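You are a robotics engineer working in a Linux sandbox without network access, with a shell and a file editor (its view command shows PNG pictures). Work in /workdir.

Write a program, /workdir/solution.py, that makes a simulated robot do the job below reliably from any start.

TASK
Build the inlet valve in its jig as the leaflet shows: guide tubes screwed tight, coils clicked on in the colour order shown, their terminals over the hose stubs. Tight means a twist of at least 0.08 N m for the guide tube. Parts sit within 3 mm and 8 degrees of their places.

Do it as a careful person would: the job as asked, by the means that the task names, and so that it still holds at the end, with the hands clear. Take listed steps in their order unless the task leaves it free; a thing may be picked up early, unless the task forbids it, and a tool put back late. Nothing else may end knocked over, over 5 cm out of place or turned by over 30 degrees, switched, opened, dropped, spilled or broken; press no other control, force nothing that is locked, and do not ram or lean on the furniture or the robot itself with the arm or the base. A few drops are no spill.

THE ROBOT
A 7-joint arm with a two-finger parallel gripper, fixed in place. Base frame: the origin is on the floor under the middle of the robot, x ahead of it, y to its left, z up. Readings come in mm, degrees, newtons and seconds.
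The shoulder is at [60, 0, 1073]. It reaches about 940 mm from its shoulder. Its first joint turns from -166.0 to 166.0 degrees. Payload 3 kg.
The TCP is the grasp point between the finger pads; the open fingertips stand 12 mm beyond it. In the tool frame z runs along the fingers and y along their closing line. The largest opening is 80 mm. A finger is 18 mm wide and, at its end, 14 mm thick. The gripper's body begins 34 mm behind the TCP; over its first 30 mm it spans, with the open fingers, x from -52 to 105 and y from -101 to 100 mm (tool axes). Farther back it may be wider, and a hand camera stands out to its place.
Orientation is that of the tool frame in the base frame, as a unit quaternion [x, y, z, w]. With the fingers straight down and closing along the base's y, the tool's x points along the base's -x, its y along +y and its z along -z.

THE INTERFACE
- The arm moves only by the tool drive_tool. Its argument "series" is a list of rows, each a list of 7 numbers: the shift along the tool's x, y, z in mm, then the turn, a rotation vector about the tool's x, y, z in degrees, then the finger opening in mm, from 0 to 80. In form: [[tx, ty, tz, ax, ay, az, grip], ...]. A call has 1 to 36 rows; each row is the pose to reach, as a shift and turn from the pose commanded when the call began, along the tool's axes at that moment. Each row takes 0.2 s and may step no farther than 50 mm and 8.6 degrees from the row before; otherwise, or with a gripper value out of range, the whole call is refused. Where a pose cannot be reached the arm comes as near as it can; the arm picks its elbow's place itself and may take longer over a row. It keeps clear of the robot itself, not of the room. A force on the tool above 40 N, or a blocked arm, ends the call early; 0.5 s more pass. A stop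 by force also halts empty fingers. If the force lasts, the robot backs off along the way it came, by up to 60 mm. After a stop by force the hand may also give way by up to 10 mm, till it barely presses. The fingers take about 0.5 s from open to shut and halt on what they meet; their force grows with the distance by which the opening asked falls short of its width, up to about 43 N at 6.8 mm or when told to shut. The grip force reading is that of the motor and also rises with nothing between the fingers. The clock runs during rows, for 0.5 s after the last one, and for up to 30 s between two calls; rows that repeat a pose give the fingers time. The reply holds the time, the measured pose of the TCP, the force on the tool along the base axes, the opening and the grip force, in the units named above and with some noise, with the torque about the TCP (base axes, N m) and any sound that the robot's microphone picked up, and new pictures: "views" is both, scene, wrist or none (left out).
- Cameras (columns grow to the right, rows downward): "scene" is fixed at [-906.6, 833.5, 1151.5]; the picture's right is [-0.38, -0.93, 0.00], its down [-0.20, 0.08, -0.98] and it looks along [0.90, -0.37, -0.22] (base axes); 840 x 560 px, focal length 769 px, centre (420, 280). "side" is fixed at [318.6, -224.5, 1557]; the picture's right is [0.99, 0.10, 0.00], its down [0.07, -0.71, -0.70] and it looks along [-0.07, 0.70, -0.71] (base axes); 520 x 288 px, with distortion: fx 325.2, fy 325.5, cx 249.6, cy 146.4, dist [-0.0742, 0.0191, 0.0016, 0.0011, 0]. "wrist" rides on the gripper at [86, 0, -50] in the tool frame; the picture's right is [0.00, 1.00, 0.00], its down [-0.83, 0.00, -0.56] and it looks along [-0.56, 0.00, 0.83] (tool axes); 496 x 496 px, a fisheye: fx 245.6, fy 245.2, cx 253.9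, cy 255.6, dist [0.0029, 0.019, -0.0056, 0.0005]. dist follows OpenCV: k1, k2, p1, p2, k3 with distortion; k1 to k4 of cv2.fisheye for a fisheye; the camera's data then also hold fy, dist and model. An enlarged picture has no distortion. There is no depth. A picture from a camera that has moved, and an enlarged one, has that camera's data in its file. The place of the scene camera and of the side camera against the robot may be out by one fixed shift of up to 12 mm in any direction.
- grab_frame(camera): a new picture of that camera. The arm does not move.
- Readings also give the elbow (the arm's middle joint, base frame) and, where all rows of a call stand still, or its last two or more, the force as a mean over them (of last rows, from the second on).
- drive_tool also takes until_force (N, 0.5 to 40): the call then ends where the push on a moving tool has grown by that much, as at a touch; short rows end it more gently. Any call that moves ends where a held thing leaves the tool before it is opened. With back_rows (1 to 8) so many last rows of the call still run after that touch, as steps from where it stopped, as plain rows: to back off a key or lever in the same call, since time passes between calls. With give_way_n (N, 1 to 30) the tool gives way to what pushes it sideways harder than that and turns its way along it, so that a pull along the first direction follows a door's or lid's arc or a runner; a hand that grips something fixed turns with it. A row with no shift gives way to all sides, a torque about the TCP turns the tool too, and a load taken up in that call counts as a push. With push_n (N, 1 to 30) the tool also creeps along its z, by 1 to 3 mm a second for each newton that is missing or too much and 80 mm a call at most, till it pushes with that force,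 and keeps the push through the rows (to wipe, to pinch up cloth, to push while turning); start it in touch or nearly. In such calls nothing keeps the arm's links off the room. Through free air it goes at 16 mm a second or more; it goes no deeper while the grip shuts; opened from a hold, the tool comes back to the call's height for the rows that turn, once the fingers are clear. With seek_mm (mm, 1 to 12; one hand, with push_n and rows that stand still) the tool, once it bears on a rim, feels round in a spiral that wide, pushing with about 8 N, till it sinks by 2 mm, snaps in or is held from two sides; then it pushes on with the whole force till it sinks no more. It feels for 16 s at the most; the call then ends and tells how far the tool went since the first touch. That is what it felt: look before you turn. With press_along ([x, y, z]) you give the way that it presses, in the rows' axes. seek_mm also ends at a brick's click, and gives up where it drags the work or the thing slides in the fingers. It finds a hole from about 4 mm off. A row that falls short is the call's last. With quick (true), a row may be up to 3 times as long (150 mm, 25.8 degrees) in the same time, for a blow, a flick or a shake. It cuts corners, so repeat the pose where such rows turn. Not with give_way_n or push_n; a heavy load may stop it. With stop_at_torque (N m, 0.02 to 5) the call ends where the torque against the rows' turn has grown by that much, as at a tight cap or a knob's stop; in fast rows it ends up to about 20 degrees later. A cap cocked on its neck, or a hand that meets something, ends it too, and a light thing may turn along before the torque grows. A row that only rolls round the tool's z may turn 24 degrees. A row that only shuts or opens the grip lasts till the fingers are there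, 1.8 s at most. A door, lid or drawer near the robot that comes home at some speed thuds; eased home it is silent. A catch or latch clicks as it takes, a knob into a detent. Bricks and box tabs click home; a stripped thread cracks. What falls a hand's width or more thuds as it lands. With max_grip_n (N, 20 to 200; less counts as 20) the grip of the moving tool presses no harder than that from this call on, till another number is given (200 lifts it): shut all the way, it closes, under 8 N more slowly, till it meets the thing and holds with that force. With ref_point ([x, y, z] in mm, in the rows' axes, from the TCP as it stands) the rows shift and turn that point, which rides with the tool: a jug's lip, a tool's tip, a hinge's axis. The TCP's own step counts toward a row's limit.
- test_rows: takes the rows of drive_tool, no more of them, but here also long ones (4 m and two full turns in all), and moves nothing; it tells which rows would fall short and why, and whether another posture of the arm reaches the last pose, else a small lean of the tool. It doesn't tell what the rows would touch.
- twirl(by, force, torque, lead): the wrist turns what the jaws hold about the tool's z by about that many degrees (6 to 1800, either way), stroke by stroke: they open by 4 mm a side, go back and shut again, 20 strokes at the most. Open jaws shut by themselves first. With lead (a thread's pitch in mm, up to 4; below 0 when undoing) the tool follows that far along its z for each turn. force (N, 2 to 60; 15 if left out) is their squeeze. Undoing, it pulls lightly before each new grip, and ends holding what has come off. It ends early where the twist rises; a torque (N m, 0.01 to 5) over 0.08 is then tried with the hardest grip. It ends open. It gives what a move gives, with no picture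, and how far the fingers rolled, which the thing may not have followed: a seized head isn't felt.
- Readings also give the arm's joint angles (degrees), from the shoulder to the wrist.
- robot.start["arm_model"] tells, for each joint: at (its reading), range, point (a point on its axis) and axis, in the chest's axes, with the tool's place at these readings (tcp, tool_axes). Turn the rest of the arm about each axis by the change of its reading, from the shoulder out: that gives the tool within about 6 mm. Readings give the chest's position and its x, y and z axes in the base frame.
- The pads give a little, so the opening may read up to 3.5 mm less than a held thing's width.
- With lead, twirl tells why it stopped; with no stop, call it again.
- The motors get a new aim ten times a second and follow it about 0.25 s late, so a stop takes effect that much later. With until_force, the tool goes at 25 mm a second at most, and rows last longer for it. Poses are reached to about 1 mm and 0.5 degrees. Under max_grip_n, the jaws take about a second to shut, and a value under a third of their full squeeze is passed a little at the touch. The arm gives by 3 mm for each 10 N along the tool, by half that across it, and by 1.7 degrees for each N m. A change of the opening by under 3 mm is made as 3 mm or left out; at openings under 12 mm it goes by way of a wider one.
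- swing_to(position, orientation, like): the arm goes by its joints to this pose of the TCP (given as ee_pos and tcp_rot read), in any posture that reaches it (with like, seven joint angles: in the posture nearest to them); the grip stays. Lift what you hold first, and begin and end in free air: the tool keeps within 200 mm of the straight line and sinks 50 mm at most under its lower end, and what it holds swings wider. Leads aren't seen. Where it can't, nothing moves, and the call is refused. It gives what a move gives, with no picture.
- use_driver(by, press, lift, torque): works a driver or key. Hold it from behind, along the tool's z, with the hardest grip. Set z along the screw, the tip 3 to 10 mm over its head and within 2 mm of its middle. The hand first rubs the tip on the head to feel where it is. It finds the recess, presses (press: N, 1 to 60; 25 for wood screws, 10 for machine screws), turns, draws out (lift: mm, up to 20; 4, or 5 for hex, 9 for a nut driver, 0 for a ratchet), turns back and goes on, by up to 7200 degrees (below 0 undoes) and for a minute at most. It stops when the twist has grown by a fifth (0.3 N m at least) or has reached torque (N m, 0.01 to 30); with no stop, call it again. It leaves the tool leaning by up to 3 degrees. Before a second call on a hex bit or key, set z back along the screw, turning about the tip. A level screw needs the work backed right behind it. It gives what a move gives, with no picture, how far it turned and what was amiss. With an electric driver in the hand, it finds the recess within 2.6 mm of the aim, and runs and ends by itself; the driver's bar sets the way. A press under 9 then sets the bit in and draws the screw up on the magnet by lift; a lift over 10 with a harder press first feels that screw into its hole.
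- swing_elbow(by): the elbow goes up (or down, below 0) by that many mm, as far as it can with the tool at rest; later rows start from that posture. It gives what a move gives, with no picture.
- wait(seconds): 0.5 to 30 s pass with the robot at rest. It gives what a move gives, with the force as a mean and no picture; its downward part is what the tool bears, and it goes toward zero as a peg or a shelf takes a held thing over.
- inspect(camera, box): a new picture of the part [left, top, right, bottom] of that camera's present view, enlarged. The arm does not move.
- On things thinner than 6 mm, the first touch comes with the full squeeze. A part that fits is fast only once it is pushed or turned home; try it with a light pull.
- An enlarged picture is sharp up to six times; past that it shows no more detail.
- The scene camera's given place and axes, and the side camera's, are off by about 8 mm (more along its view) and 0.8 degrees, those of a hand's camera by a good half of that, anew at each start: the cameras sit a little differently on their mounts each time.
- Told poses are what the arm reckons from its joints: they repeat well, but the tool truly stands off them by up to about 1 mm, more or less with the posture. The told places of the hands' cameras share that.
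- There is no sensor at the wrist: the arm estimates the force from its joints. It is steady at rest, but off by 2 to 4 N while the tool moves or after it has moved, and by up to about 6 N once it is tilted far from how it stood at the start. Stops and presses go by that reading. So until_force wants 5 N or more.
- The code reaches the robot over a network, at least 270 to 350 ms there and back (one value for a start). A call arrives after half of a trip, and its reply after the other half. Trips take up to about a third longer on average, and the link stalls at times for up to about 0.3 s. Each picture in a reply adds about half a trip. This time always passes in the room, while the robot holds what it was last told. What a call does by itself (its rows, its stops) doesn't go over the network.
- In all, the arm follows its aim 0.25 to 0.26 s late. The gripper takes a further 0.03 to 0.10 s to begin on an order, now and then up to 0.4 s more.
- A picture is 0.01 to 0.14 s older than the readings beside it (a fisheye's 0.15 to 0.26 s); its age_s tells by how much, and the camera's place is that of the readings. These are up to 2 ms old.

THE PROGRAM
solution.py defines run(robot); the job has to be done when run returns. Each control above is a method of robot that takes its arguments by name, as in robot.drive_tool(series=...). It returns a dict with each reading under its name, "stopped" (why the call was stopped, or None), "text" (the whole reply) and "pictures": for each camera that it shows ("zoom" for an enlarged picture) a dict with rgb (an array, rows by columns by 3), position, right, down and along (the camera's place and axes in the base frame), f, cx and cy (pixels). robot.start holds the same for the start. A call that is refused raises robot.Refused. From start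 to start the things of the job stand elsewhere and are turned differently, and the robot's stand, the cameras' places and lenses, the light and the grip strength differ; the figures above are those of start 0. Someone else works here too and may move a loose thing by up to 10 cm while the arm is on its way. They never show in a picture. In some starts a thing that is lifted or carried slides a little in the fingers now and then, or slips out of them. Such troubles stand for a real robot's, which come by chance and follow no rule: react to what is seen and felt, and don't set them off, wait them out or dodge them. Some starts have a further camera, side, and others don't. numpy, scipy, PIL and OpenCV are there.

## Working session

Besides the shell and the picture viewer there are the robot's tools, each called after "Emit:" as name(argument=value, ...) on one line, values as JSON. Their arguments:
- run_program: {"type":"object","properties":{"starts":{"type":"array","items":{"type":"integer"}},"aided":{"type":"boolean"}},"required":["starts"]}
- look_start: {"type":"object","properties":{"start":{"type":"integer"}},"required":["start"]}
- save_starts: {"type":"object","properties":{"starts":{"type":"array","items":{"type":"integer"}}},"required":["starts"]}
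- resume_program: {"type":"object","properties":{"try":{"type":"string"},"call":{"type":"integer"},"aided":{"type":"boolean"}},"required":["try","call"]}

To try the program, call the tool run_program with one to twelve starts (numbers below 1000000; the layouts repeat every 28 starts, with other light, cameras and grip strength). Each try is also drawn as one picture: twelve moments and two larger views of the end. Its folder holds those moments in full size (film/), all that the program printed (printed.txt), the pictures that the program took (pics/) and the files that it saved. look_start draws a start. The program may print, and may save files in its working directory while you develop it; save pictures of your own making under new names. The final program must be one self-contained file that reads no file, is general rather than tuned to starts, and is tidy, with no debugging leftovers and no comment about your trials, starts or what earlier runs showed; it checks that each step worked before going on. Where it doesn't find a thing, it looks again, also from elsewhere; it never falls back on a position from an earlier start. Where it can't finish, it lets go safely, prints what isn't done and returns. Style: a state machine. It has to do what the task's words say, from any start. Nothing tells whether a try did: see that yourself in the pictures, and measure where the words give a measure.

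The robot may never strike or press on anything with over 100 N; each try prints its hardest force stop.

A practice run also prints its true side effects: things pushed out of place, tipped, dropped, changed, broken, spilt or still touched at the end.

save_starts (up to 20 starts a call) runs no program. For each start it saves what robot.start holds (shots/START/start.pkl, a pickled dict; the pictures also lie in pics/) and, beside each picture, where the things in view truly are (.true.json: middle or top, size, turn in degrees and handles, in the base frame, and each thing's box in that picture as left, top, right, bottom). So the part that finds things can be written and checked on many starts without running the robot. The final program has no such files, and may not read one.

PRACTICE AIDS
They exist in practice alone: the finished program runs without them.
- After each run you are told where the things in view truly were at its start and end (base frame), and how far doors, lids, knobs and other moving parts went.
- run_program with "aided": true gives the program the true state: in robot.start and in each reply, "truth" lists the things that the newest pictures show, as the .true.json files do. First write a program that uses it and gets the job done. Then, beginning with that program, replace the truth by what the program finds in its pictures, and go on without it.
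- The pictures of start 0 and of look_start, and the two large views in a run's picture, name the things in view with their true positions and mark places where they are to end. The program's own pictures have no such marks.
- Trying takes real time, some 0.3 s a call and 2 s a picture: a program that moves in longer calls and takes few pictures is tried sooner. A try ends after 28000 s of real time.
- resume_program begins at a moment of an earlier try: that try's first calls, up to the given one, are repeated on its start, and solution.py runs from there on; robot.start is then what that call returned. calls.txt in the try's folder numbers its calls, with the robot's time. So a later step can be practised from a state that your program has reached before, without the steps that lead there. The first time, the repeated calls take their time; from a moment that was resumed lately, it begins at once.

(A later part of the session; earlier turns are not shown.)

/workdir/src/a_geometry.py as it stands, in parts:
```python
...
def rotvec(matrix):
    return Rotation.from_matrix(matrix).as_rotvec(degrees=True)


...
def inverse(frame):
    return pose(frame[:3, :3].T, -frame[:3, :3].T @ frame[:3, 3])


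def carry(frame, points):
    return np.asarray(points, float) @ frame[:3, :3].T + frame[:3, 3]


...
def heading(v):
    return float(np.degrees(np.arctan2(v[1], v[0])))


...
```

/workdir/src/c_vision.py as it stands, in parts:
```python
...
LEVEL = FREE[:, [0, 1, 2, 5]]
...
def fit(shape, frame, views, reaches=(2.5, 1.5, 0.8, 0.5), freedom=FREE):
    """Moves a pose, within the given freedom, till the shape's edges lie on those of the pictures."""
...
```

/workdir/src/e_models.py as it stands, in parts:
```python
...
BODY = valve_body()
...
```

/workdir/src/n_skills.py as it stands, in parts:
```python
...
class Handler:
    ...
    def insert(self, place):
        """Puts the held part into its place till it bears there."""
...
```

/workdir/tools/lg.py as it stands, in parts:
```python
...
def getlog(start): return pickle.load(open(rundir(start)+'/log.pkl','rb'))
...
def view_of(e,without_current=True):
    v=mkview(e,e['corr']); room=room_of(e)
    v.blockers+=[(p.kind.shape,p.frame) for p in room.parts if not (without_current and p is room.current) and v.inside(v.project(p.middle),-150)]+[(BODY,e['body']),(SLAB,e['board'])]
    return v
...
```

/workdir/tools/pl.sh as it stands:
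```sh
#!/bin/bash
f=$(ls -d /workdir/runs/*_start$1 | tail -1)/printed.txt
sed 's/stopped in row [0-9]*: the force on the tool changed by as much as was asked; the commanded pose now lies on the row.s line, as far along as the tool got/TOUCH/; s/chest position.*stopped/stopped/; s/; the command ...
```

View /workdir/tmp/a.png

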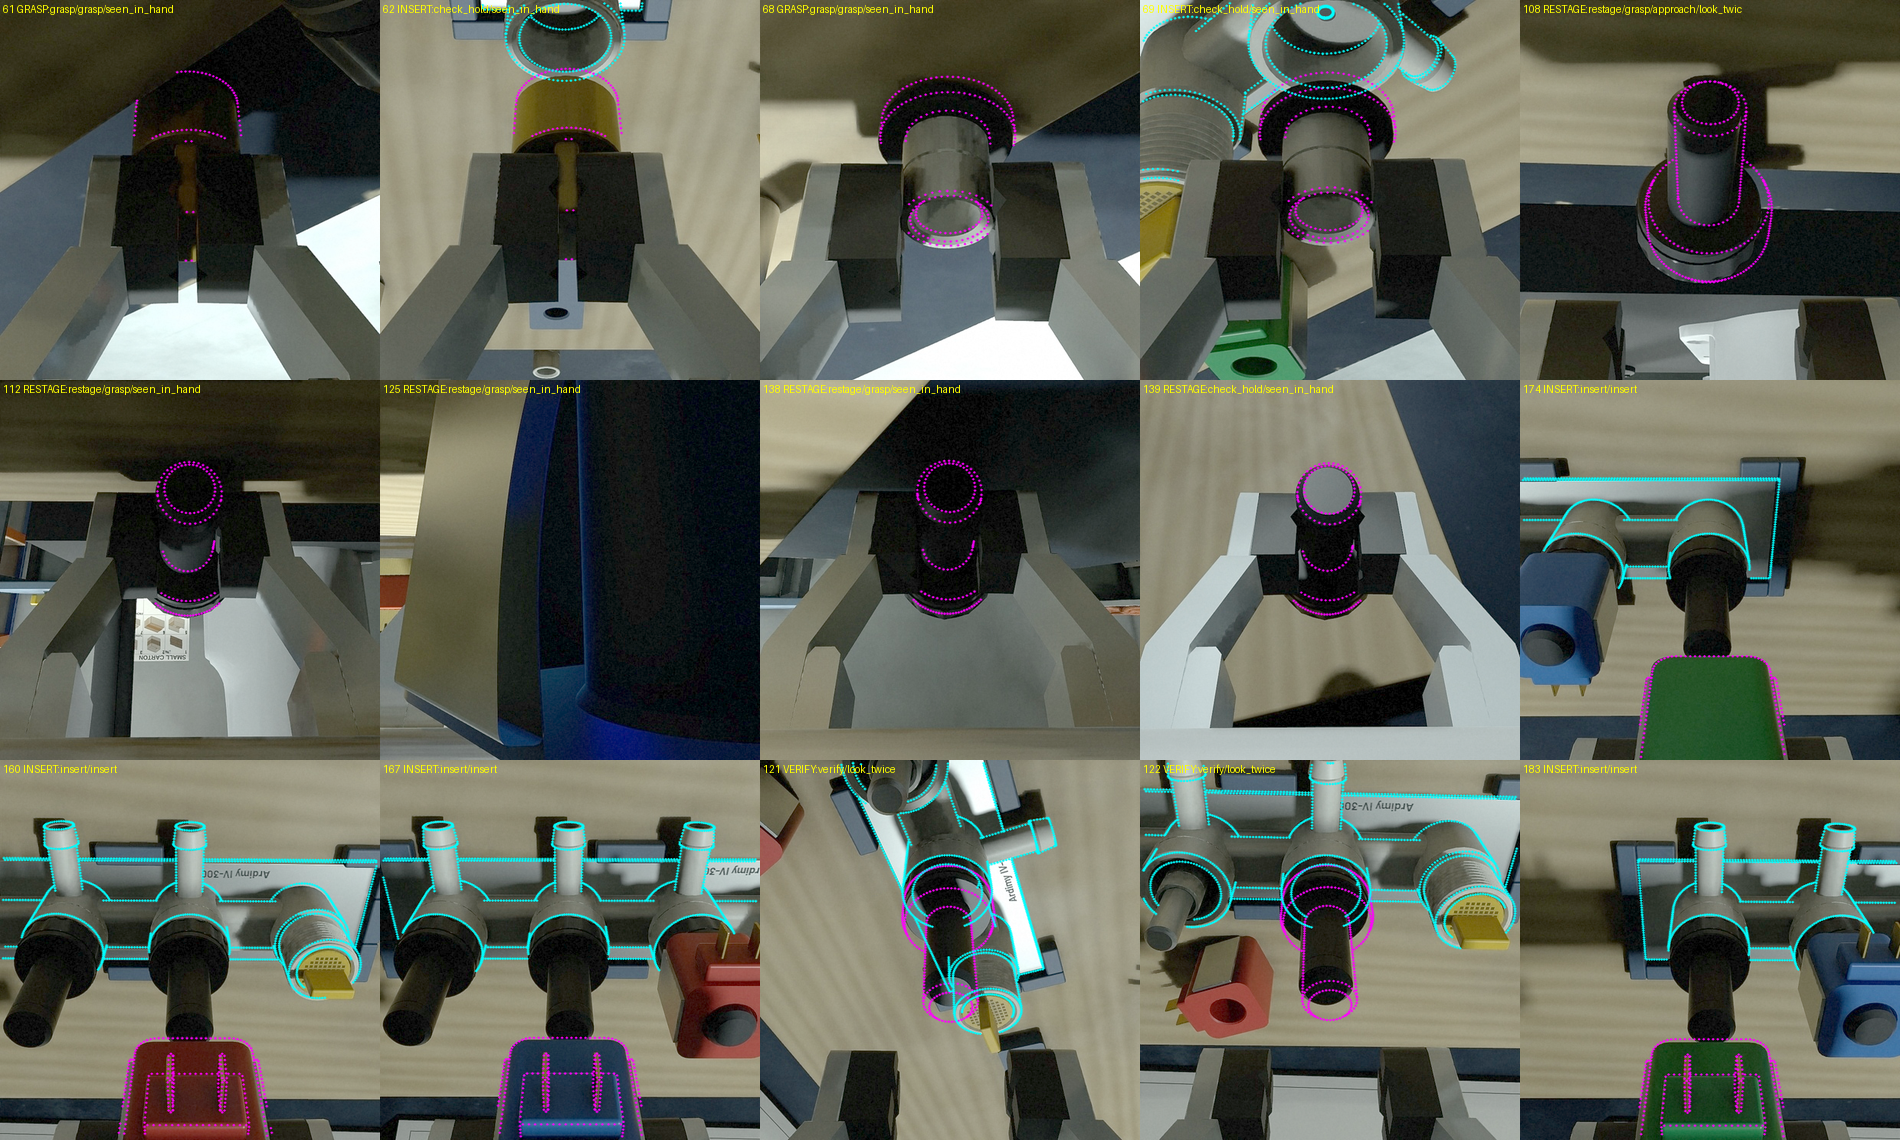

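```bash
cd /workdir && cat > tmp/c1.py <<'EOF'
import sys; sys.path.insert(0,'tools')
from lg import *
for st in map(int,sys.argv[1:]):
    L=getlog(st); print(st,'corr',L[-1]['corr'][:3,3],rotvec(L[-1]['corr'][:3,:3]))
    for n in range(len(L)-1):
        a,b=L[n],L[n+1]
        if a['tag'].startswith('VERIFY') and b['tag']==a['tag']:
            va,vb=view_of(a,False),view_of(b,False)
            Fa,Fb=[fit(BODY,a['body'],[v],(2,1.2,.7,.5,.5),LEVEL) for v in (va,vb)]
            P=carry(inverse(a['body']),a['point']); P[2]=30
            d=carry(Fa,P)-carry(Fb,P); A=(a['T'][:3,:3]-b['T'][:3,:3])[:2,:2]
            print(n+1,'delta tool',np.linalg.solve(A,d[:2]),'dz',round(d[2],2),'dyaw',round(heading(Fa[:3,0])-heading(Fb[:3,0]),2),'z',round(Fb[2,3]-a['board'][2,3],2),'roll',round(rotvec(b['T'][:3,:3].T@a['T'][:3,:3])[2]),'shift',(inverse(b['T'])@a['T'])[:3,3])
EOF
python3 tmp/c1.py 58 65; tools/pl.sh 65 | grep -v -e 'locate' -e 'body \[' -e misfit -e Done | head -90
```

```text
58 corr [-2.2  -3.93 -4.97] [ 0.11  0.27 -0.09]
64 delta tool [-0.19 -0.68] dz 0.32 dyaw 0.0 z -0.58 roll 70 shift [ 0.34  0.49 -0.29]
71 delta tool [-0.13 -0.05] dz 0.06 dyaw 0.05 z -0.27 roll 70 shift [-0.17  0.29 -0.01]
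78 delta tool [-0.11 -0.15] dz 0.1 dyaw -0.04 z -0.38 roll 70 shift [-0.28  0.02 -0.23]
85 delta tool [-0.82 -0.05] dz 0.0 dyaw -0.32 z -0.63 roll -70 shift [0.09 0.02 0.23]
92 delta tool [-0.42 -0.65] dz -0.4 dyaw -0.14 z -0.17 roll -70 shift [-0.56 -0.59 -0.32]
99 delta tool [-0.35 -0.34] dz -0.28 dyaw -0.24 z -0.03 roll -70 shift [-0.2  -0.3   0.46]
106 delta tool [-0.29 -0.31] dz -0.21 dyaw 0.04 z 0.02 roll -70 shift [ 0.44  0.3  -0.18]
121 delta tool [-0.63  0.07] dz -0.02 dyaw -0.57 z -0.59 roll -70 shift [-0.13  0.1  -0.01]
134 delta tool [-0.57 -0.09] dz 0.26 dyaw 0.29 z -0.67 roll -70 shift [ 0.22 -0.09  0.27]
147 delta tool [-0.89  0.4 ] dz 0.87 dyaw 0.24 z -1.55 roll -70 shift [ 0.26 -0.24 -0.25]
161 delta tool [-0.31 -0.55] dz 0.13 dyaw -0.02 z -0.3 roll -70 shift [-0.28 -0.02  0.19]
168 delta tool [-0.47 -0.75] dz -0.94 dyaw -0.07 z 0.47 roll -70 shift [-0.07 -0.1   0.21]
184 delta tool [-0.41 -0.5 ] dz -0.37 dyaw -0.26 z -0.18 roll -70 shift [-0.28 -0.34  0.32]
65 corr [ 1.49 -2.82 -9.75] [ 0.26 -0.9   1.27]
68 delta tool [-0.7  -0.11] dz 1.17 dyaw -0.04 z -1.31 roll 70 shift [-0.13  0.29  0.12]
75 delta tool [-0.49  0.27] dz -0.09 dyaw -0.29 z -0.61 roll -70 shift [ 0.49 -0.97  0.07]
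91 delta tool [-0.42 -0.2 ] dz -0.22 dyaw -0.09 z -0.36 roll -70 shift [-0.17 -0.22 -0.23]
98 delta tool [-0.66  0.05] dz -0.13 dyaw -0.41 z -0.69 roll -70 shift [ 0.47 -0.54 -0.61]
105 delta tool [-0.43 -0.01] dz -0.68 dyaw -0.24 z -0.21 roll -70 shift [ 0.15 -0.62  0.35]
118 delta tool [-0.46  0.17] dz -0.29 dyaw -0.17 z -0.23 roll -70 shift [ 0.1  -0.12  0.35]
146 delta tool [-0.71 -0.05] dz 0.55 dyaw 0.27 z -0.81 roll 70 shift [-0.93 -0.12  0.06]
159 delta tool [-0.2  0.5] dz -0.03 dyaw -0.43 z -0.16 roll -70 shift [ 0.34 -0.25  1.11]
172 delta tool [-0.17 -0.69] dz 0.07 dyaw -0.15 z -0.84 roll -70 shift [-0.27  0.19 -0.38]
185 delta tool [-0.68  0.51] dz 0.25 dyaw -0.66 z -1.19 roll -70 shift [-0.53  0.01 -0.02]
192 delta tool [-0.37 -0.09] dz -0.55 dyaw -0.05 z -0.04 roll -70 shift [-0.35 -0.11 -0.06]
199 delta tool [-0.13 -0.23] dz -0.14 dyaw -0.47 z -0.6 roll 70 shift [ 0.35 -0.07  0.06]
206 delta tool [-0.65 -0.46] dz -1.3 dyaw -0.11 z 0.17 roll -70 shift [-0.55  0.02 -0.06]
[0] FIND_BOARD  (real 0)
[6] CALIBRATE  (real 4)
[28] READ_LEAFLET  (real 13)
[37] SURVEY  (real 16)
  sweep 10 [-344.  -92.    0.] [('coil', 'red', 1), ('coil', 'blue', 1), ('coil', 'green', 1), ('strainer', 'yellow', 1), ('guide tube', None, 3), ('diaphragm', None, 3), ('plunger', None, 3)]
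[222] GRASP strainer [-293.1   33.3   13.3] tilt 0 lean 0 w 4 (real 113)
   refit 2 [-0.47 -0.16  0.17] 0.2 [0.73 0.79] #62
   in hand [-1.02  0.    0.62] -0.5 sup 0.57 open 3.2 #63
   in hand [-0.63 -0.   -0.36] -2.1 sup 0.93 open 3.2 #64
   SLID
      [254] stop: TOUCH | heard None F [0.2 0.2 3.1] at [-75.7  -0.6  61.9] open 3.2 {}
   FEEL from [-75.7  -0.6  61.9]
      [261] stop: stopped in row 3: it sank and bears again, or is held from two sides | heard None F [-0.5 -2.3  3.3] at [-76.3   0.   62. ] open 3.2 {}
   FEEL to [-76.3   0.   62. ]  since the first touch: [-0.1, 1.1, 0.2] stopped in row 3: it sank and bears again, or is held from two sides
   in hand [-2.24  0.    2.18] 1.8 sup 0.71 open 3.2 #66
   SLID
      [268] stop: TOUCH | heard None F [-2.   2.2  0.6] at [-74.3  -0.1  73. ] open 3.2 {}
   FEEL from [-74.3  -0.1  73. ]
      [275] stop: stopped in row 3: it sank and bears again, or is held from two sides | heard None F [-0.9  0.1  1.6] at [-75.9  -1.1  61.6] open 3.2 {}
   FEEL to [-75.9  -1.1  61.6]  since the first touch: [-2.1, 0.7, 0.2] stopped in row 3: it sank and bears again, or is held from two sides
   inserted [-2.76 -0.61 -0.66] F [-0.9  0.1  1.6]
[275] CLICK  (real 149)
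      [279] stop: TOUCH | heard None F [-0.9 -0.3  3.4] at [-75.9  -0.4  61.6] open 3.2 {}
   pressed 26 [-77.77   0.18  33.14] False [-0.9 -0.3  3.4]
      [283] stop: TOUCH | heard None F [-0.7 -2.9  8.6] at [-75.9  -0.1  61.6] open 3.2 {}
   pressed 33 [-77.84   0.54  33.14] False [-0.7 -2.9  8.6]
[294] GRASP diaphragm [  19.  -100.2    9.5] tilt 0 lean 0 w 15 (real 162)
   refit 2 [-0.11  0.11  0.67] 0.0 [0.75 0.77] #71
   in hand [-1.48 -0.    1.49] 0.5 sup 0.61 open 14.0 #72
   in hand [-2.29 -0.    1.62] -1.1 sup 0.67 open 13.9 #73
      [326] stop: TOUCH | heard None F [-2.3 -0.9  2. ] at [-25.7  -0.   49. ] open 13.9 {}
   inserted [ 0.19 -0.05  1.69] F [-2.3 -0.9  2. ]
[337] GRASP diaphragm [ -48.7 -112.4    9.5] tilt 0 lean 0 w 15 (real 181)
   refit 2 [-0.59  0.11  0.68] 0.0 [0.77 0.74] #78
   in hand [ 0.42 -0.   -0.35] -1.3 sup 0.49 open 14.0 #79
   in hand [-3.59  0.    3.05] 1.3 sup 0.68 open 14.0 #80
   SLID
      [367] stop: TOUCH | heard None F [0.  0.8 1.6] at [24.2 -2.1 58.5] open 14.0 {}
   FEEL from [24.2 -2.1 58.5]
      [378] stop: stopped in row 3: it sank and bears again, or is held from two sides | heard None F [0.1 0.5 4.2] at [24.4 -1.2 56.9] open 13.8 {}
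   FEEL to [24.4 -1.2 56.9]  since the first touch: [0.8, 0.9, -1.5] stopped in row 3: it sank and bears again, or is held from two sides
   in hand [ 0.21 -0.    0.05] 14.2 sup 0.66 open 13.9 #82
   SLID
INSERT: the diaphragm has slid too far in the fingers
[380] RECOVER  (real 207)
   in hand [ 0.85 -0.   -0.48] 3.3 sup 0.69 open 13.9 #83
   SLID
[401] GRASP diaphragm [ -84.3 -112.3    9.5] tilt 0 lean 0 w 15 (real 217)
   refit 2 [-0.6  -0.47  0.82] 0.0 [0.76 0.67] #87
   in hand [-1.69  0.    1.53] 0.8 sup 0.65 open 14.0 #88
   in hand [-1.84  0.    1.18] -0.5 sup 0.69 open 14.0 #89
      [430] stop: TOUCH | heard None F [-1.   1.3  2. ] at [24.7  0.2 57.1] open 14.0 {}
   FEEL from [24.7  0.2 57.1]
      [433] stop: stopped in row 3: it sank and bears again, or is held from two sides | heard None F [-0.1  1.   3.4] at [24.2 -1.1 48. ] open 14.0 {}
   FEEL to [24.2 -1.1 48. ]  went since the first touch: [-1.0, -0.7, -9.0] stopped in row 3: it sank and bears again, or is held from two sides
   inserted [-0.12 -1.08  0.94] F [-0.1  1.   3.4]
[444] GRASP diaphragm [-271.7  -79.     9.5] tilt 0 lean 0 w 15 (real 238)
   refit 2 [-1.01 -0.12 -0.17] 0.0 [0.79 0.7 ] #94
   in hand [-0.29  0.   -0.02] 0.9 sup 0.52 open 14.0 #95
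   in hand [-2.71 -0.    1.7 ] -0.6 sup 0.67 open 14.2 #96
   SLID
      [478] stop: TOUCH | heard None F [2.  2.  2.6] at [74.4 -0.9 57.5] open 14.2 {}
   FEEL from [74.4 -0.9 57.5]
      [484] stop: stopped in row 3: it sank and bears again, or is held from two sides | heard None F [-0.3 -0.4  2.3] at [74.7  0.8 49.4] open 14.2 {}
   FEEL to [74.7  0.8 49.4] ol went since the first touch: [1.5, 1.0, -8.2] stopped in row 3: it sank and bears again, or is held from two sides
   inserted [ 0.62  3.25 -0.15] F [-0.3 -0.4  2.3]
[496] GRASP plunger [-271.7   81.8   14. ] tilt 0 lean 0 w 10 (real 262)
   refit 2 [-0.56 -0.59 -0.62] 0.0 [0.91 0.76] #101
   in hand [-1.26  0.    0.26] 0.2 sup 0.7 open 9.2 #102
   in hand [ 0.31  0.   -0.28] -0.3 sup 0.75 open 9.2 #103
   inserted [-0.48  0.65  0.14] F [ 0.4 -0.4  4.6]
[539] RESTAGE plunger [-250.2  137.6    0. ] tilt 0 lean 12 w 10 to tilt 0 (real 284)
   refit 2 [-0.49  0.13 -0.76] 0.0 [0.89 0.58] #108
   in hand [-1.1  -0.   -0.05] -0.2 sup 0.58 open 9.4 #109
   in hand [-0.47 -0.    0.37] 0.6 sup 0.68 open 9.4 #110
[580] GRASP plunger [-80.4 103.8  14. ] tilt 0 lean 0 w 10 (real 300)
   refit 2 [-0.22  0.33 -0.7 ] 0.0 [0.88 0.6 ] #114
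   in hand [ 0.5  -0.   -0.74] 0.8 sup 0.71 open 9.4 #115
   in hand [-1.84  0.    1.03] -0.1 sup 0.71 open 9.4 #116
   inserted [-0.19  0.18 -0.61] F [-0.4 -1.   3.3]
[619] RESTAGE plunger [-312.   120.7   14. ] tilt 0 lean 18 w 10 to tilt 0 (real 319)
   refit 2 [ 0.2  -0.13 -0.36] 0.0 [0.94 0.66] #121
   in hand [-1.05 -0.    0.73] -0.1 sup 0.72 open 9.1 #122
   in hand [-1.38  0.    3.61] 0.1 sup 0.78 open 9.0 #123
   SLID
[668] GRASP plunger [-39.7 104.1  14. ] tilt 0 lean 0 w 10 (real 338)
   refit 2 [-0.38  0.2  -0.13] 0.0 [0.94 0.88] #128
   in hand [-1.44  0.    0.72] 0.3 sup 0.79 open 9.4 #129
   in hand [ 1.36 -0.    9.25] -9.3 sup 0.59 open 8.8 #130
   SLID
```

```bash
cd /workdir && ls -la . src tools exp tmp | head -120 && wc -l src/* && cat tools/mk.sh tools/pl.sh
```

```text
.:
total 160
drwxr-xr-x 11 agent agent   4096 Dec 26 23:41 .
drwxr-xr-x 22 root  root    4096 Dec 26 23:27 ..
drwxr-xr-x  2 agent agent   4096 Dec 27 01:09 __pycache__
drwxr-xr-x  2 agent agent   4096 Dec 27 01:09 exp
drwxr-xr-x  2 agent agent   4096 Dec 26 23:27 pics
drwxr-xr-x 47 agent agent   4096 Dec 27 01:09 runs
drwxr-xr-x 30 agent agent   4096 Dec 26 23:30 shots
-rw-r--r--  1 agent agent 115626 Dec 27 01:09 solution.py
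drwxr-xr-x  2 agent agent   4096 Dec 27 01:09 src
drwxr-xr-x  3 agent agent   4096 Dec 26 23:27 start0
drwxr-xr-x  2 agent agent   4096 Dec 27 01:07 tmp
drwxr-xr-x  2 agent agent   4096 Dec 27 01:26 tools

exp:
total 68
drwxr-xr-x  2 agent agent 4096 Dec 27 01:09 .
drwxr-xr-x 11 agent agent 4096 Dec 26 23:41 ..
-rw-r--r--  1 agent agent 3269 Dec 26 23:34 base.py
-rw-r--r--  1 agent agent 1851 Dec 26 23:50 common.py
-rw-r--r--  1 agent agent 4836 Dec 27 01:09 dbg.py
-rw-r--r--  1 agent agent  991 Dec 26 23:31 e1.py
-rw-r--r--  1 agent agent 1112 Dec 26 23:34 e2.py
-rw-r--r--  1 agent agent 1045 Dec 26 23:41 e3.py
-rw-r--r--  1 agent agent 2449 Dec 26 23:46 e4.py
-rw-r--r--  1 agent agent 3494 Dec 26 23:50 e5.py
-rw-r--r--  1 agent agent 1006 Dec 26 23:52 e6.py
-rw-r--r--  1 agent agent 6244 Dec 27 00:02 e7.py
-rw-r--r--  1 agent agent  686 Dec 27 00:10 e8.py
-rw-r--r--  1 agent agent 1882 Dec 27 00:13 e9.py
-rw-r--r--  1 agent agent 2570 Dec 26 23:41 h1.py

src:
total 152
drwxr-xr-x  2 agent agent  4096 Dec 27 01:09 .
drwxr-xr-x 11 agent agent  4096 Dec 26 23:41 ..
-rw-r--r--  1 agent agent  2799 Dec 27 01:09 a_geometry.py
-rw-r--r--  1 agent agent  4950 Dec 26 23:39 b_shapes.py
-rw-r--r--  1 agent agent 13184 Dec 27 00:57 c_vision.py
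-rw-r--r--  1 agent agent  4860 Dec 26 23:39 d_kin.py
-rw-r--r--  1 agent agent  2731 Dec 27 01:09 e_models.py
-rw-r--r--  1 agent agent  5961 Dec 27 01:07 f_scene.py
-rw-r--r--  1 agent agent  4537 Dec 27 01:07 g_room.py
-rw-r--r--  1 agent agent  5327 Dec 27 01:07 h_hand.py
-rw-r--r--  1 agent agent  9799 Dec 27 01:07 i_parts.py
-rw-r--r--  1 agent agent 17205 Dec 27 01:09 j_plan.py
-rw-r--r--  1 agent agent  9747 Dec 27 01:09 k_sight.py
-rw-r--r--  1 agent agent  6271 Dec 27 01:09 l_eyes.py
-rw-r--r--  1 agent agent  4127 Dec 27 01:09 m_finder.py
-rw-r--r--  1 agent agent 12010 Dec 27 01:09 n_skills.py
-rw-r--r--  1 agent agent  7282 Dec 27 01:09 o_machine.py

tmp:
total 156296
drwxr-xr-x  2 agent agent    4096 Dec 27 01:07 .
drwxr-xr-x 11 agent agent    4096 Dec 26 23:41 ..
-rw-r--r--  1 agent agent 3176269 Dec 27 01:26 a.png
-rw-r--r--  1 agent agent 2416830 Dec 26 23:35 b.png
-rw-r--r--  1 agent agent     829 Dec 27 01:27 c1.py
-rw-r--r--  1 agent agent     278 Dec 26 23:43 cal6.pkl
-rw-r--r--  1 agent agent    2858 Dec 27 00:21 d1.py
-rw-r--r--  1 agent agent    2113 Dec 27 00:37 d2.py
-rw-r--r--  1 agent agent    2337 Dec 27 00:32 d3.py
-rw-r--r--  1 agent agent    1775 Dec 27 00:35 d4.py
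-rw-r--r--  1 agent agent    4658 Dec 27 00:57 leaf.pkl
-rw-r--r--  1 agent agent 3605557 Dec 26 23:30 m0.png
-rw-r--r--  1 agent agent 3560953 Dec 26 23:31 m1.png
-rw-r--r--  1 agent agent 5228434 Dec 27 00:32 maps0.pkl
-rw-r--r--  1 agent agent 5228434 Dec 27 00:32 maps1.pkl
-rw-r--r--  1 agent agent 5228434 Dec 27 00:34 maps10.pkl
-rw-r--r--  1 agent agent 5228434 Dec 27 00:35 maps11.pkl
-rw-r--r--  1 agent agent 5228434 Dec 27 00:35 maps12.pkl
-rw-r--r--  1 agent agent 5228434 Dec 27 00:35 maps13.pkl
-rw-r--r--  1 agent agent 5228434 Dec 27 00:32 maps14.pkl
-rw-r--r--  1 agent agent 5228434 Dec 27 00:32 maps15.pkl
-rw-r--r--  1 agent agent 5228434 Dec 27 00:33 maps16.pkl
-rw-r--r--  1 agent agent 5228434 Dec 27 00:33 maps17.pkl
-rw-r--r--  1 agent agent 5228434 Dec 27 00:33 maps18.pkl
-rw-r--r--  1 agent agent 5228434 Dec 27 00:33 maps19.pkl
-rw-r--r--  1 agent agent 5228434 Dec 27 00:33 maps2.pkl
-rw-r--r--  1 agent agent 5228434 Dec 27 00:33 maps20.pkl
-rw-r--r--  1 agent agent 5228434 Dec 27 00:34 maps21.pkl
-rw-r--r--  1 agent agent 5228434 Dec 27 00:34 maps22.pkl
-rw-r--r--  1 agent agent 5228434 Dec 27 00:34 maps23.pkl
-rw-r--r--  1 agent agent 5228434 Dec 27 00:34 maps24.pkl
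-rw-r--r--  1 agent agent 5228434 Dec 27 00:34 maps25.pkl
-rw-r--r--  1 agent agent 5228434 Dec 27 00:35 maps26.pkl
-rw-r--r--  1 agent agent 5228434 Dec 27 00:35 maps27.pkl
-rw-r--r--  1 agent agent 5228434 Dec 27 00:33 maps3.pkl
-rw-r--r--  1 agent agent 5228434 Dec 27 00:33 maps4.pkl
-rw-r--r--  1 agent agent 5228434 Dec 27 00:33 maps5.pkl
-rw-r--r--  1 agent agent 5228434 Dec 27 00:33 maps6.pkl
-rw-r--r--  1 agent agent 5228434 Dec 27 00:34 maps7.pkl
-rw-r--r--  1 agent agent 5228434 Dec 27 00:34 maps8.pkl
-rw-r--r--  1 agent agent 5228434 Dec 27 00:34 maps9.pkl
-rw-r--r--  1 agent agent    1333 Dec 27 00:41 o1
-rw-r--r--  1 agent agent    1126 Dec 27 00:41 o2
-rw-r--r--  1 agent agent    1845 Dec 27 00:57 p1.py
-rw-r--r--  1 agent agent   12424 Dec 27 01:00 p1a.txt
-rw-r--r--  1 agent agent   12575 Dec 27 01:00 p1b.txt
-rw-r--r--  1 agent agent     858 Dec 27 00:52 p2.py
-rw-r--r--  1 agent agent     565 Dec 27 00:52 p3.py
-rw-r--r--  1 agent agent     997 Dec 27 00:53 p4.py
-rw-r--r--  1 agent agent     827 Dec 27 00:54 p5.py
-rw-r--r--  1 agent agent     544 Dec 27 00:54 p6.py
-rw-r--r--  1 agent agent     421 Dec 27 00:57 p7.py
-rw-r--r--  1 agent agent     807 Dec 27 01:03 p8.py
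-rw-r--r--  1 agent agent     761 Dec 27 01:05 p9.py
-rw-r--r--  1 agent agent     538 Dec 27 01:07 q1.py
-rw-r--r--  1 agent agent    1074 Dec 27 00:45 r1.py
-rw-r--r--  1 agent agent     865 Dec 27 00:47 r2.py
-rw-r--r--  1 agent agent     607 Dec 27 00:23 r3.py
-rw-r--r--  1 agent agent  437221 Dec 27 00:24 r4.pkl
-rw-r--r--  1 agent agent    1387 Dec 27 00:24 r4.py
-rw-r--r--  1 agent agent     603 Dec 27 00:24 r5.py
-rw-r--r--  1 agent agent    1643 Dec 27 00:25 r6.py
-rw-r--r--  1 agent agent   10719 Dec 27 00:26 r6_0.pkl
-rw-r--r--  1 agent agent   10977 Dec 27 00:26 r6_1.pkl
-rw-r--r--  1 agent agent   88450 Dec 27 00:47 ra.pkl
    99 src/a_geometry.py
    92 src/b_shapes.py
   272 src/c_vision.py
    79 src/d_kin.py
    47 src/e_models.py
   111 src/f_scene.py
   103 src/g_room.py
   122 src/h_hand.py
   216 src/i_parts.py
   321 src/j_plan.py
   175 src/k_sight.py
   122 src/l_eyes.py
    84 src/m_finder.py
   250 src/n_skills.py
   173 src/o_machine.py
  2266 total
#!/bin/bash
# mk.sh upto-letter extra files...
cd /workdir; up=$1; shift
{ for f in src/*.py; do b=$(basename $f); [[ "${b:0:1}" > "$up" ]] || cat $f; done; cat "$@" </dev/null; } > solution.py
python3 -m py_compile solution.py && wc -l solution.py
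#!/bin/bash
f=$(ls -d /workdir/runs/*_start$1 | tail -1)/printed.txt
sed 's/stopped in row [0-9]*: the force on the tool changed by as much as was asked; the commanded pose now lies on the row.s line, as far along as the tool got/TOUCH/; s/chest position.*stopped/stopped/; s/; the commanded pose is now the measured one//' $f | cut -c1-${W:-200}
```

```bash
cd /workdir && cat src/n_skills.py src/o_machine.py
```

```text
# ---------------------------------------------------------------------------------------------------------------------
# Handling parts
# ---------------------------------------------------------------------------------------------------------------------

TOUCH, HOVER = 6.0, 18.0
TIGHT_TORQUE, THREAD_PITCH, THREAD_RUN = 0.13, 1.5, 4.7
PLACE_TOLERANCE, TURN_TOLERANCE = 2.0, 5.0


class Lost(Trouble):
    """A part is not where it was thought to be."""


@dataclass(eq=False)
class Place:
    """Where a part belongs: its pose on the body, the rise from which it goes in and that at which it first bears."""
    kind: Kind
    colour: str
    frame: np.ndarray
    entry: float
    bearing: float = 0.0
    part: Part = None

    def __str__(self):
        where = "in the inlet" if self.frame[0, 3] == INLET_X else f"on seat {SEAT_XS.index(self.frame[0, 3]) + 1}"
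        return " ".join(filter(None, (self.colour, self.kind.name, where)))


def leaflet_steps(colours):
    return [Place(STRAINERS, "yellow", shift(INLET_X, 0, 33.8), 14),
            *(Place(DIAPHRAGMS, None, shift(x, 0, 23.0), 12) for x in SEAT_XS),
            *(Place(PLUNGERS, None, shift(x, 0, 34.0), 10) for x in SEAT_XS),
            *(Place(TUBES, None, shift(x, 0, 26.8), 38, THREAD_RUN) for x in SEAT_XS),
            *(Place(COILS, colour, shift(x, 0, 46.0), 36, 1.0) for x, colour in zip(SEAT_XS, colours))]


class Handler:
    """Takes, carries, sets down and fits parts. While a part is held, the room doesn't list it."""

    def __init__(self, hand, room, planner, eyes):
        self.hand, self.room, self.planner, self.eyes = hand, room, planner, eyes
        self.part = self.held = self.seen = None
        self.width = 0.0

    def hold(self, held):
        self.held = held
        self.planner.load = with_radius(carry(held, self.part.kind.shape.corners[::4]))

    def forget(self):
        """Gives the held part back to the room, where the hand now has it."""
        self.part.frame = self.hand.tool @ self.held
        self.room.parts.append(self.part)
        self.part, self.planner.load, self.hand.least_opening = None, np.zeros((0, 4)), -np.inf

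    def approach(self, part, station):
        """Goes to just before a grasp and measures the part again from there."""
        hand, kind = self.hand, part.kind
        hand.set_grip(station.opening)
        self.planner.travel(backed(station.tool, APPROACH), station.posture)
        views = self.eyes.look_twice(part.middle, kind.shape.radius + 12, part)
        frame = refit(kind, part.frame, views, LEVEL if len(views) > 1 else SLIDING)
        if support(kind.shape, frame, views[-1:]) < 0.85 * kind.least_support or gap(frame, part.frame)[0] > 5:
            raise Lost(f"the {kind.name} isn't where it was")
        part.frame = frame

    def grasp(self, part, move):
        """Closes the fingers on a part."""
        hand, kind = self.hand, part.kind
        part.frame, grip = move.frame, inverse(move.frame) @ move.station.tool
        self.approach(part, move.station)
        tool = part.frame @ grip
        hand.glide(backed(tool, APPROACH - 10))
        hand.glide(backed(tool, 5), 5, until_force=10)
        if not hand.stopped:
            hand.glide(tool, 1.5, until_force=TOUCH)
        if gap(hand.tool, tool)[0] > 3:
            raise Trouble(f"the fingers met something on the way to the {kind.name}")
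        if hand.stopped:
            hand.glide(backed(hand.tool, 0.6))
        hand.set_grip(0, max_grip_n=60 if kind in (COILS, STRAINERS) else 28)
        if not 0.45 * move.width < hand.opening < move.width + 2:
            hand.set_grip(move.station.opening)
            raise Trouble(f"the fingers didn't close on the {kind.name} as they should")
        self.room.parts.remove(part)
        self.part, self.width, part.fitted = part, hand.opening + 0.6, False
        self.hold(shift(*(inverse(hand.tool) @ tool)[:3, 3] * [1, 0, 1]) @ inverse(grip))
        hand.least_opening = 0.4 * hand.opening
        self.seen = self.seen_in_hand(self.held, False)[0]

    def lift(self):
        self.hand.glide(raised(self.hand.aim, LIFT), 12)

    def seen_in_hand(self, guess, widely):
        """The pose in the tool's frame at which the hand camera sees the held part, and its support."""
        kind = self.part.kind
        views = [self.eyes.look(carry(self.hand.tool @ guess, kind.shape.middle), kind.shape.radius + 14)]
        tool = self.hand.tool
        starts = [tool @ guess]
        if widely:
            steps = np.arange(-10, 10.1)
            rotations = turn(np.arange(-30, 31, 3)[:, None] * tool[:3, 1]) @ starts[0][:3, :3]
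            middles = np.tile(carry(starts[0], kind.shape.middle), (len(rotations), 1))
            offsets = grid(steps, [0], steps) @ tool[:3, :3].T
            scores = scan(kind.shape, rotations, middles, offsets, views, 0.6)
            starts += best_poses(kind.shape, rotations, middles, offsets, scores, 3)
        between_pads = np.kron(np.eye(2), tool[:3, :3])[:, [0, 2, 4]]
        fits = [fit(kind.shape, start, views, (1.2, 0.7, 0.5), between_pads) for start in starts]
        merits = np.array([evidence(kind.shape, frame, views) for frame in fits])
        merits[0] *= 1.15
        frame = fits[merits.argmax()]
        return inverse(tool) @ frame, support(kind.shape, frame, views)

    def check_hold(self):
        """Follows a slide of the part in the fingers; tells whether there was one."""
        shape = self.part.kind.shape
        seen, score = self.seen_in_hand(self.seen, True)
        if score < 0.6 * self.part.kind.least_support:
            self.hand.glide(self.hand.aim)
            raise Trouble("the part doesn't show in the fingers as it should")
        slide = carry(seen, shape.middle) - carry(self.seen, shape.middle)
        sight = unit(carry(seen, shape.middle) - self.hand.camera[:3, 3])
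        slid = np.linalg.norm(np.cross(slide, sight)) > 0.6 or abs(slide @ sight) > 3 or gap(seen, self.seen)[1] > 3
        if slid:
            self.hold(seen @ inverse(self.seen) @ self.held)
            self.seen = seen
        return slid

    def let_go(self, opening):
        self.forget()
        self.hand.set_grip(opening)
        self.back_off()

    def back_off(self):
        self.hand.glide(backed(self.hand.aim, APPROACH), 10, until_force=15)

    def set_down(self, release):
        """Lets the held part go at a free place on the board, at the given tilt."""
        hand, planner, part = self.hand, self.planner, self.part
        for _ in range(5):
            stations = [station for _, station in planner.put_downs(part, self.held, self.width, release)]
            if not stations:
                break
            station = planner.promising(part, self.held, stations)
            try:
                planner.travel(raised(station.tool, LIFT), station.posture)
            except NoWay:
                continue
            target = station.tool @ self.held
            slid = self.check_hold()
            tool = target @ inverse(self.held)
            if slid and (gap(tool, station.tool)[1] > 10 or planner.margins(tool[None], station.opening)[0] < -0.8):
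                continue
            hand.glide(raised(tool, LIFT - 10))
            hand.glide(raised(tool, 4), 5, until_force=10)
            if not hand.stopped:
                hand.glide(raised(tool, -1.5), 1, until_force=5)
            if hand.tool[2, 3] < tool[2, 3] + 4:
                self.let_go(station.opening)
                part.frame = part.kind.toppled(part.frame, self.room.board[2, 3])
                return
            planner.taken_spots.append(target[:3, 3])
            self.lift()
        raise Trouble(f"there is no place to set the {part.kind.name} down")

    def put_away(self):
        """Sets the held part down in any way."""
        kind = self.part.kind
        frame = kind.levelled(self.hand.tool @ self.held)
        try:
            self.set_down(kind.resting(frame[:3, :3]))
        except Trouble:
            if self.part:
                self.hand.least_opening = -np.inf
                drop = self.hand.tool[2, 3] - self.room.floor(self.hand.tool[:3, 3])
                self.hand.glide(raised(self.hand.aim, -drop), 5, until_force=TOUCH)
                self.let_go(self.width + SPARE_OPENINGS[-1])

    def measure_body(self, views):
        body = fit(BODY, self.room.body, views, (2, 1.2, 0.7, 0.5), LEVEL)
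        if support(BODY, body, views) < 0.4:
            body, score = locate_body(self.room.body, views, 12)
            if score < 0.4:
                raise Trouble("the valve body isn't where it was")
        self.room.move_body(body)

    def hover(self, place):
        """Brings the held part over its place; gives the pose on the body that the part is to take."""
        frames = np.array([place.frame @ spin(yaw) for yaw in range(0, 360, place.kind.period or 15)])
        for _ in range(4):
            tools = self.room.body @ frames @ inverse(self.held)
            postures, costs = self.planner.reach(tools)
            costs += tightness(self.planner.margins(tools, self.width + 3) + 2)
            k = costs.argmin()
            if np.isinf(costs[k]):
                break
            with suppress(NoWay):
                self.planner.travel(raised(tools[k], place.entry + HOVER), postures[k])
                return frames[k]
        raise Trouble(f"the arm can't bring the {place}")

    def insert(self, place):
        """Puts the held part into its place till it bears there."""
        hand, frame = self.hand, self.hover(place)
        for _ in range(3):
            self.check_hold()
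            if angle(self.held[:3, 2], -Z) > 12 or abs(carry(inverse(self.held), [0, 0, 0])[2] - place.kind.top_height) > 7:
                raise Trouble(f"the {place.kind.name} has slid too far in the fingers")
            view = self.eyes.look(carry(self.room.body @ frame, [0, 0, -10]), 70)
            view.blockers.append((place.kind.shape, hand.tool @ self.held))
            self.measure_body([view])
            tool = self.room.body @ frame @ inverse(self.held)
            hand.glide(raised(tool, place.entry + 4), 5)
            hand.glide(raised(tool, place.bearing - 1.5), 2, until_force=TOUCH + 1)
            if hand.tool[2, 3] - tool[2, 3] > place.bearing + 1.8:
                hand.feel(10, 3)
            if hand.tool[2, 3] - tool[2, 3] < place.bearing + 1.8:
                return
            hand.glide(raised(hand.aim, tool[2, 3] + place.entry + HOVER - hand.tool[2, 3]), 5)
        raise Trouble(f"the {place} doesn't go in")

    def press(self, force):
        """Pushes the held part home; tells whether it was heard to click."""
        self.hand.glide(raised(self.hand.aim, -0.6 * force), 1.0, until_force=force)
        return bool(self.hand.reply.get("heard"))

    def tighten(self):
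        """Screws the held tube in till the twist reaches the torque; gives how far it was turned."""
        hand, turned = self.hand, 0.0
        hand.glide(raised(hand.tool, -1.5), 1.0, until_force=TOUCH)
        self.forget()
        for _ in range(4):
            hand.twirl(by=720, force=15, torque=TIGHT_TORQUE, lead=THREAD_PITCH)
            turned += abs(hand.reply["fingers rolled"])
            if "torque asked for" in (hand.stopped or ""):
                return turned
        raise Trouble("the guide tube doesn't come tight")

    def misfit(self, place, views):
        """Takes the pose of a place's part from pictures; gives its distance and angle from where it belongs."""
        part, target = place.part, self.room.body @ place.frame
        self.measure_body(views)
        target = self.room.body @ place.frame
        frame = Recogniser(part, views, self.room).polished(target)
        if support(part.kind.shape, frame, views) < 0.85 * part.kind.least_support:
            return np.inf, np.inf
        part.frame = frame
        distance, turned = gap(frame, target)
        return distance, turned if part.kind.period else angle(frame[:3, 2], Z)


# ---------------------------------------------------------------------------------------------------------------------
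# The state machine
# ---------------------------------------------------------------------------------------------------------------------

State = Enum("State", "FIND_BOARD CALIBRATE READ_LEAFLET SURVEY CHOOSE LOCATE RESTAGE GRASP INSERT CLICK TIGHTEN "
                      "RELEASE VERIFY RECOVER FINISH DONE")
MOST_SETBACKS, MOST_RESTAGINGS = 10, 14
OTHER_SIDES = (0, 25, -25)


class Builder:
    """Each state is a method that does one step and returns the next state; a Trouble leads to RECOVER."""

    def __init__(self, robot):
        self.hand = Hand(robot)
        views = [View(picture) for picture in robot.start["pictures"].values()]
        self.room = Room(search_board(views, self.hand.kinematics.shoulder)[0])
        self.planner = Planner(self.hand, self.room)
        self.eyes = Eyes(self.hand, self.room, self.planner)
        self.finder = Finder(self.eyes, self.room)
        self.handler = Handler(self.hand, self.room, self.planner, self.eyes)
        self.places = []
        self.part = self.move = self.trouble = None
        self.setbacks = self.restagings = 0

    @property
    def open_places(self):
        return [place for place in self.places if not (place.part and place.part.fitted)]

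    @property
    def place(self):
        return self.open_places[0]

    def run(self):
        state = State.FIND_BOARD
        while state is not State.DONE:
            try:
                state = getattr(self, state.name.lower())()
            except (Trouble, self.hand.robot.Refused) as trouble:
                print(f"{state.name}: {trouble}")
                self.trouble, self.setbacks = trouble, self.setbacks + 1
                state = State.RECOVER if self.setbacks < MOST_SETBACKS + 3 else State.DONE

    def find_board(self):
        if not any(self.eyes.find_body(yaw, 12 + abs(yaw) / 2) for yaw in OTHER_SIDES):
            raise Trouble("the valve body isn't in sight")
        if not any(self.eyes.find_leaflet(yaw) for yaw in OTHER_SIDES):
            raise Trouble("the leaflet isn't in sight")
        return State.SURVEY if self.places else State.CALIBRATE

    def calibrate(self):
        if not self.eyes.calibrate():
            raise Trouble("the sights of the valve body don't agree")
        return State.READ_LEAFLET

    def read_leaflet(self):
        for yaw in OTHER_SIDES:
            colours = self.eyes.find_leaflet(yaw) and self.eyes.read_leaflet(yaw)
            if colours:
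                self.places = leaflet_steps(colours)
                return State.SURVEY
        raise Trouble("the leaflet can't be read")

    def survey(self):
        """Finds every loose part, those that are easiest to tell first."""
        order = (COILS, STRAINERS, TUBES, DIAPHRAGMS, PLUNGERS)
        self.hand.set_grip(OPEN)
        self.finder.find(Counter((place.kind, place.colour) for kind in order for place in self.open_places
                                 if place.kind is kind))
        if not self.room.loose(self.place.kind, self.place.colour):
            raise Trouble(f"no {self.place.kind.name} is in sight")
        return State.CHOOSE

    def choose(self):
        """Picks the next move: with a part for the next place if it can be, else with one that is in its way."""
        if not self.open_places:
            return State.FINISH
        parts = sorted(self.room.loose(self.place.kind, self.place.colour), key=lambda part: (
            part.kind.flips(part.frame), np.linalg.norm(part.middle - self.room.body[:3, 3])))
        if not parts:
            return State.SURVEY
        neighbours = [other for other in self.room.parts if not other.fitted and other not in parts
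                      and np.linalg.norm(other.middle - parts[0].middle) < 130]
        neighbours.sort(key=lambda other: np.linalg.norm(other.middle - parts[0].middle))
        for plan, candidates in ((self.planner.progress, parts), (self.planner.clearing, parts + neighbours)):
            for self.part in candidates:
                self.move = plan(self.part)
                if self.move:
                    return State.GRASP if self.move.release is None else State.RESTAGE
        self.part = parts[0]
        raise Trouble(f"the fingers can't get at a {self.place.kind.name}")

    def locate(self):
        if self.finder.locate(self.part, 10):
            return State.CHOOSE
        self.room.parts.remove(self.part)
        self.finder.hint, self.part = self.part.middle, None
        return State.SURVEY

    def restage(self):
        self.restagings += 1
        if self.restagings > MOST_RESTAGINGS:
            raise Trouble(f"no {self.place.kind.name} gets to stand")
        self.handler.grasp(self.part, self.move)
        self.handler.lift()
        self.handler.set_down(self.move.release)
        return State.LOCATE

    def grasp(self):
        self.handler.grasp(self.part, self.move)
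        self.handler.lift()
        return State.INSERT

    def insert(self):
        self.handler.insert(self.place)
        return {TUBES: State.TIGHTEN, COILS: State.CLICK, STRAINERS: State.CLICK}.get(self.part.kind, State.RELEASE)

    def click(self):
        if not any(self.handler.press(force) for force in (26, 33)) and self.part.kind is COILS:
            print("no click")
        return State.RELEASE

    def tighten(self):
        self.handler.tighten()
        self.handler.back_off()
        return State.VERIFY

    def release(self):
        self.handler.let_go(self.handler.width + (3.5 if self.part.kind is COILS else 8))
        return State.VERIFY

    def verify(self):
        place = self.place
        place.part = self.part
        distance, turned = self.handler.misfit(place, self.eyes.look_twice(self.part.middle, 55, self.part))
        if distance > PLACE_TOLERANCE or turned > TURN_TOLERANCE:
            raise Trouble(f"the {place} doesn't sit right")
        print(f"Done: {place}")
        self.part.fitted, self.part, self.setbacks, self.restagings = True, None, 0, 0
        return State.CHOOSE

    def recover(self):
        """Frees the hand, then looks again: at the part in question or, after several setbacks, at everything."""
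        handler = self.handler
        if handler.part and isinstance(self.trouble, Dropped):
            handler.forget()
            self.hand.set_grip(handler.width + 3.5)
        if handler.part:
            handler.lift()
            handler.put_away()
        else:
            handler.back_off()
        if self.setbacks >= MOST_SETBACKS:
            return State.FINISH
        if self.part and self.setbacks % 4:
            return State.LOCATE
        self.room.parts = [part for part in self.room.parts if part.fitted]
        self.planner.shunned, self.part = [], None
        return State.FIND_BOARD

    def finish(self):
        self.eyes.go_to_sight(self.room.board[:3, 3], 400, 0, 12)
        self.hand.set_grip(OPEN)
        return State.DONE


def run(robot):
    builder = Builder(robot)
    builder.run()
    for place in builder.open_places:
        print(f"Not done: {place}")
    if not builder.places:
        print("Not done: the valve isn't built, as the workplace couldn't be made out")
```

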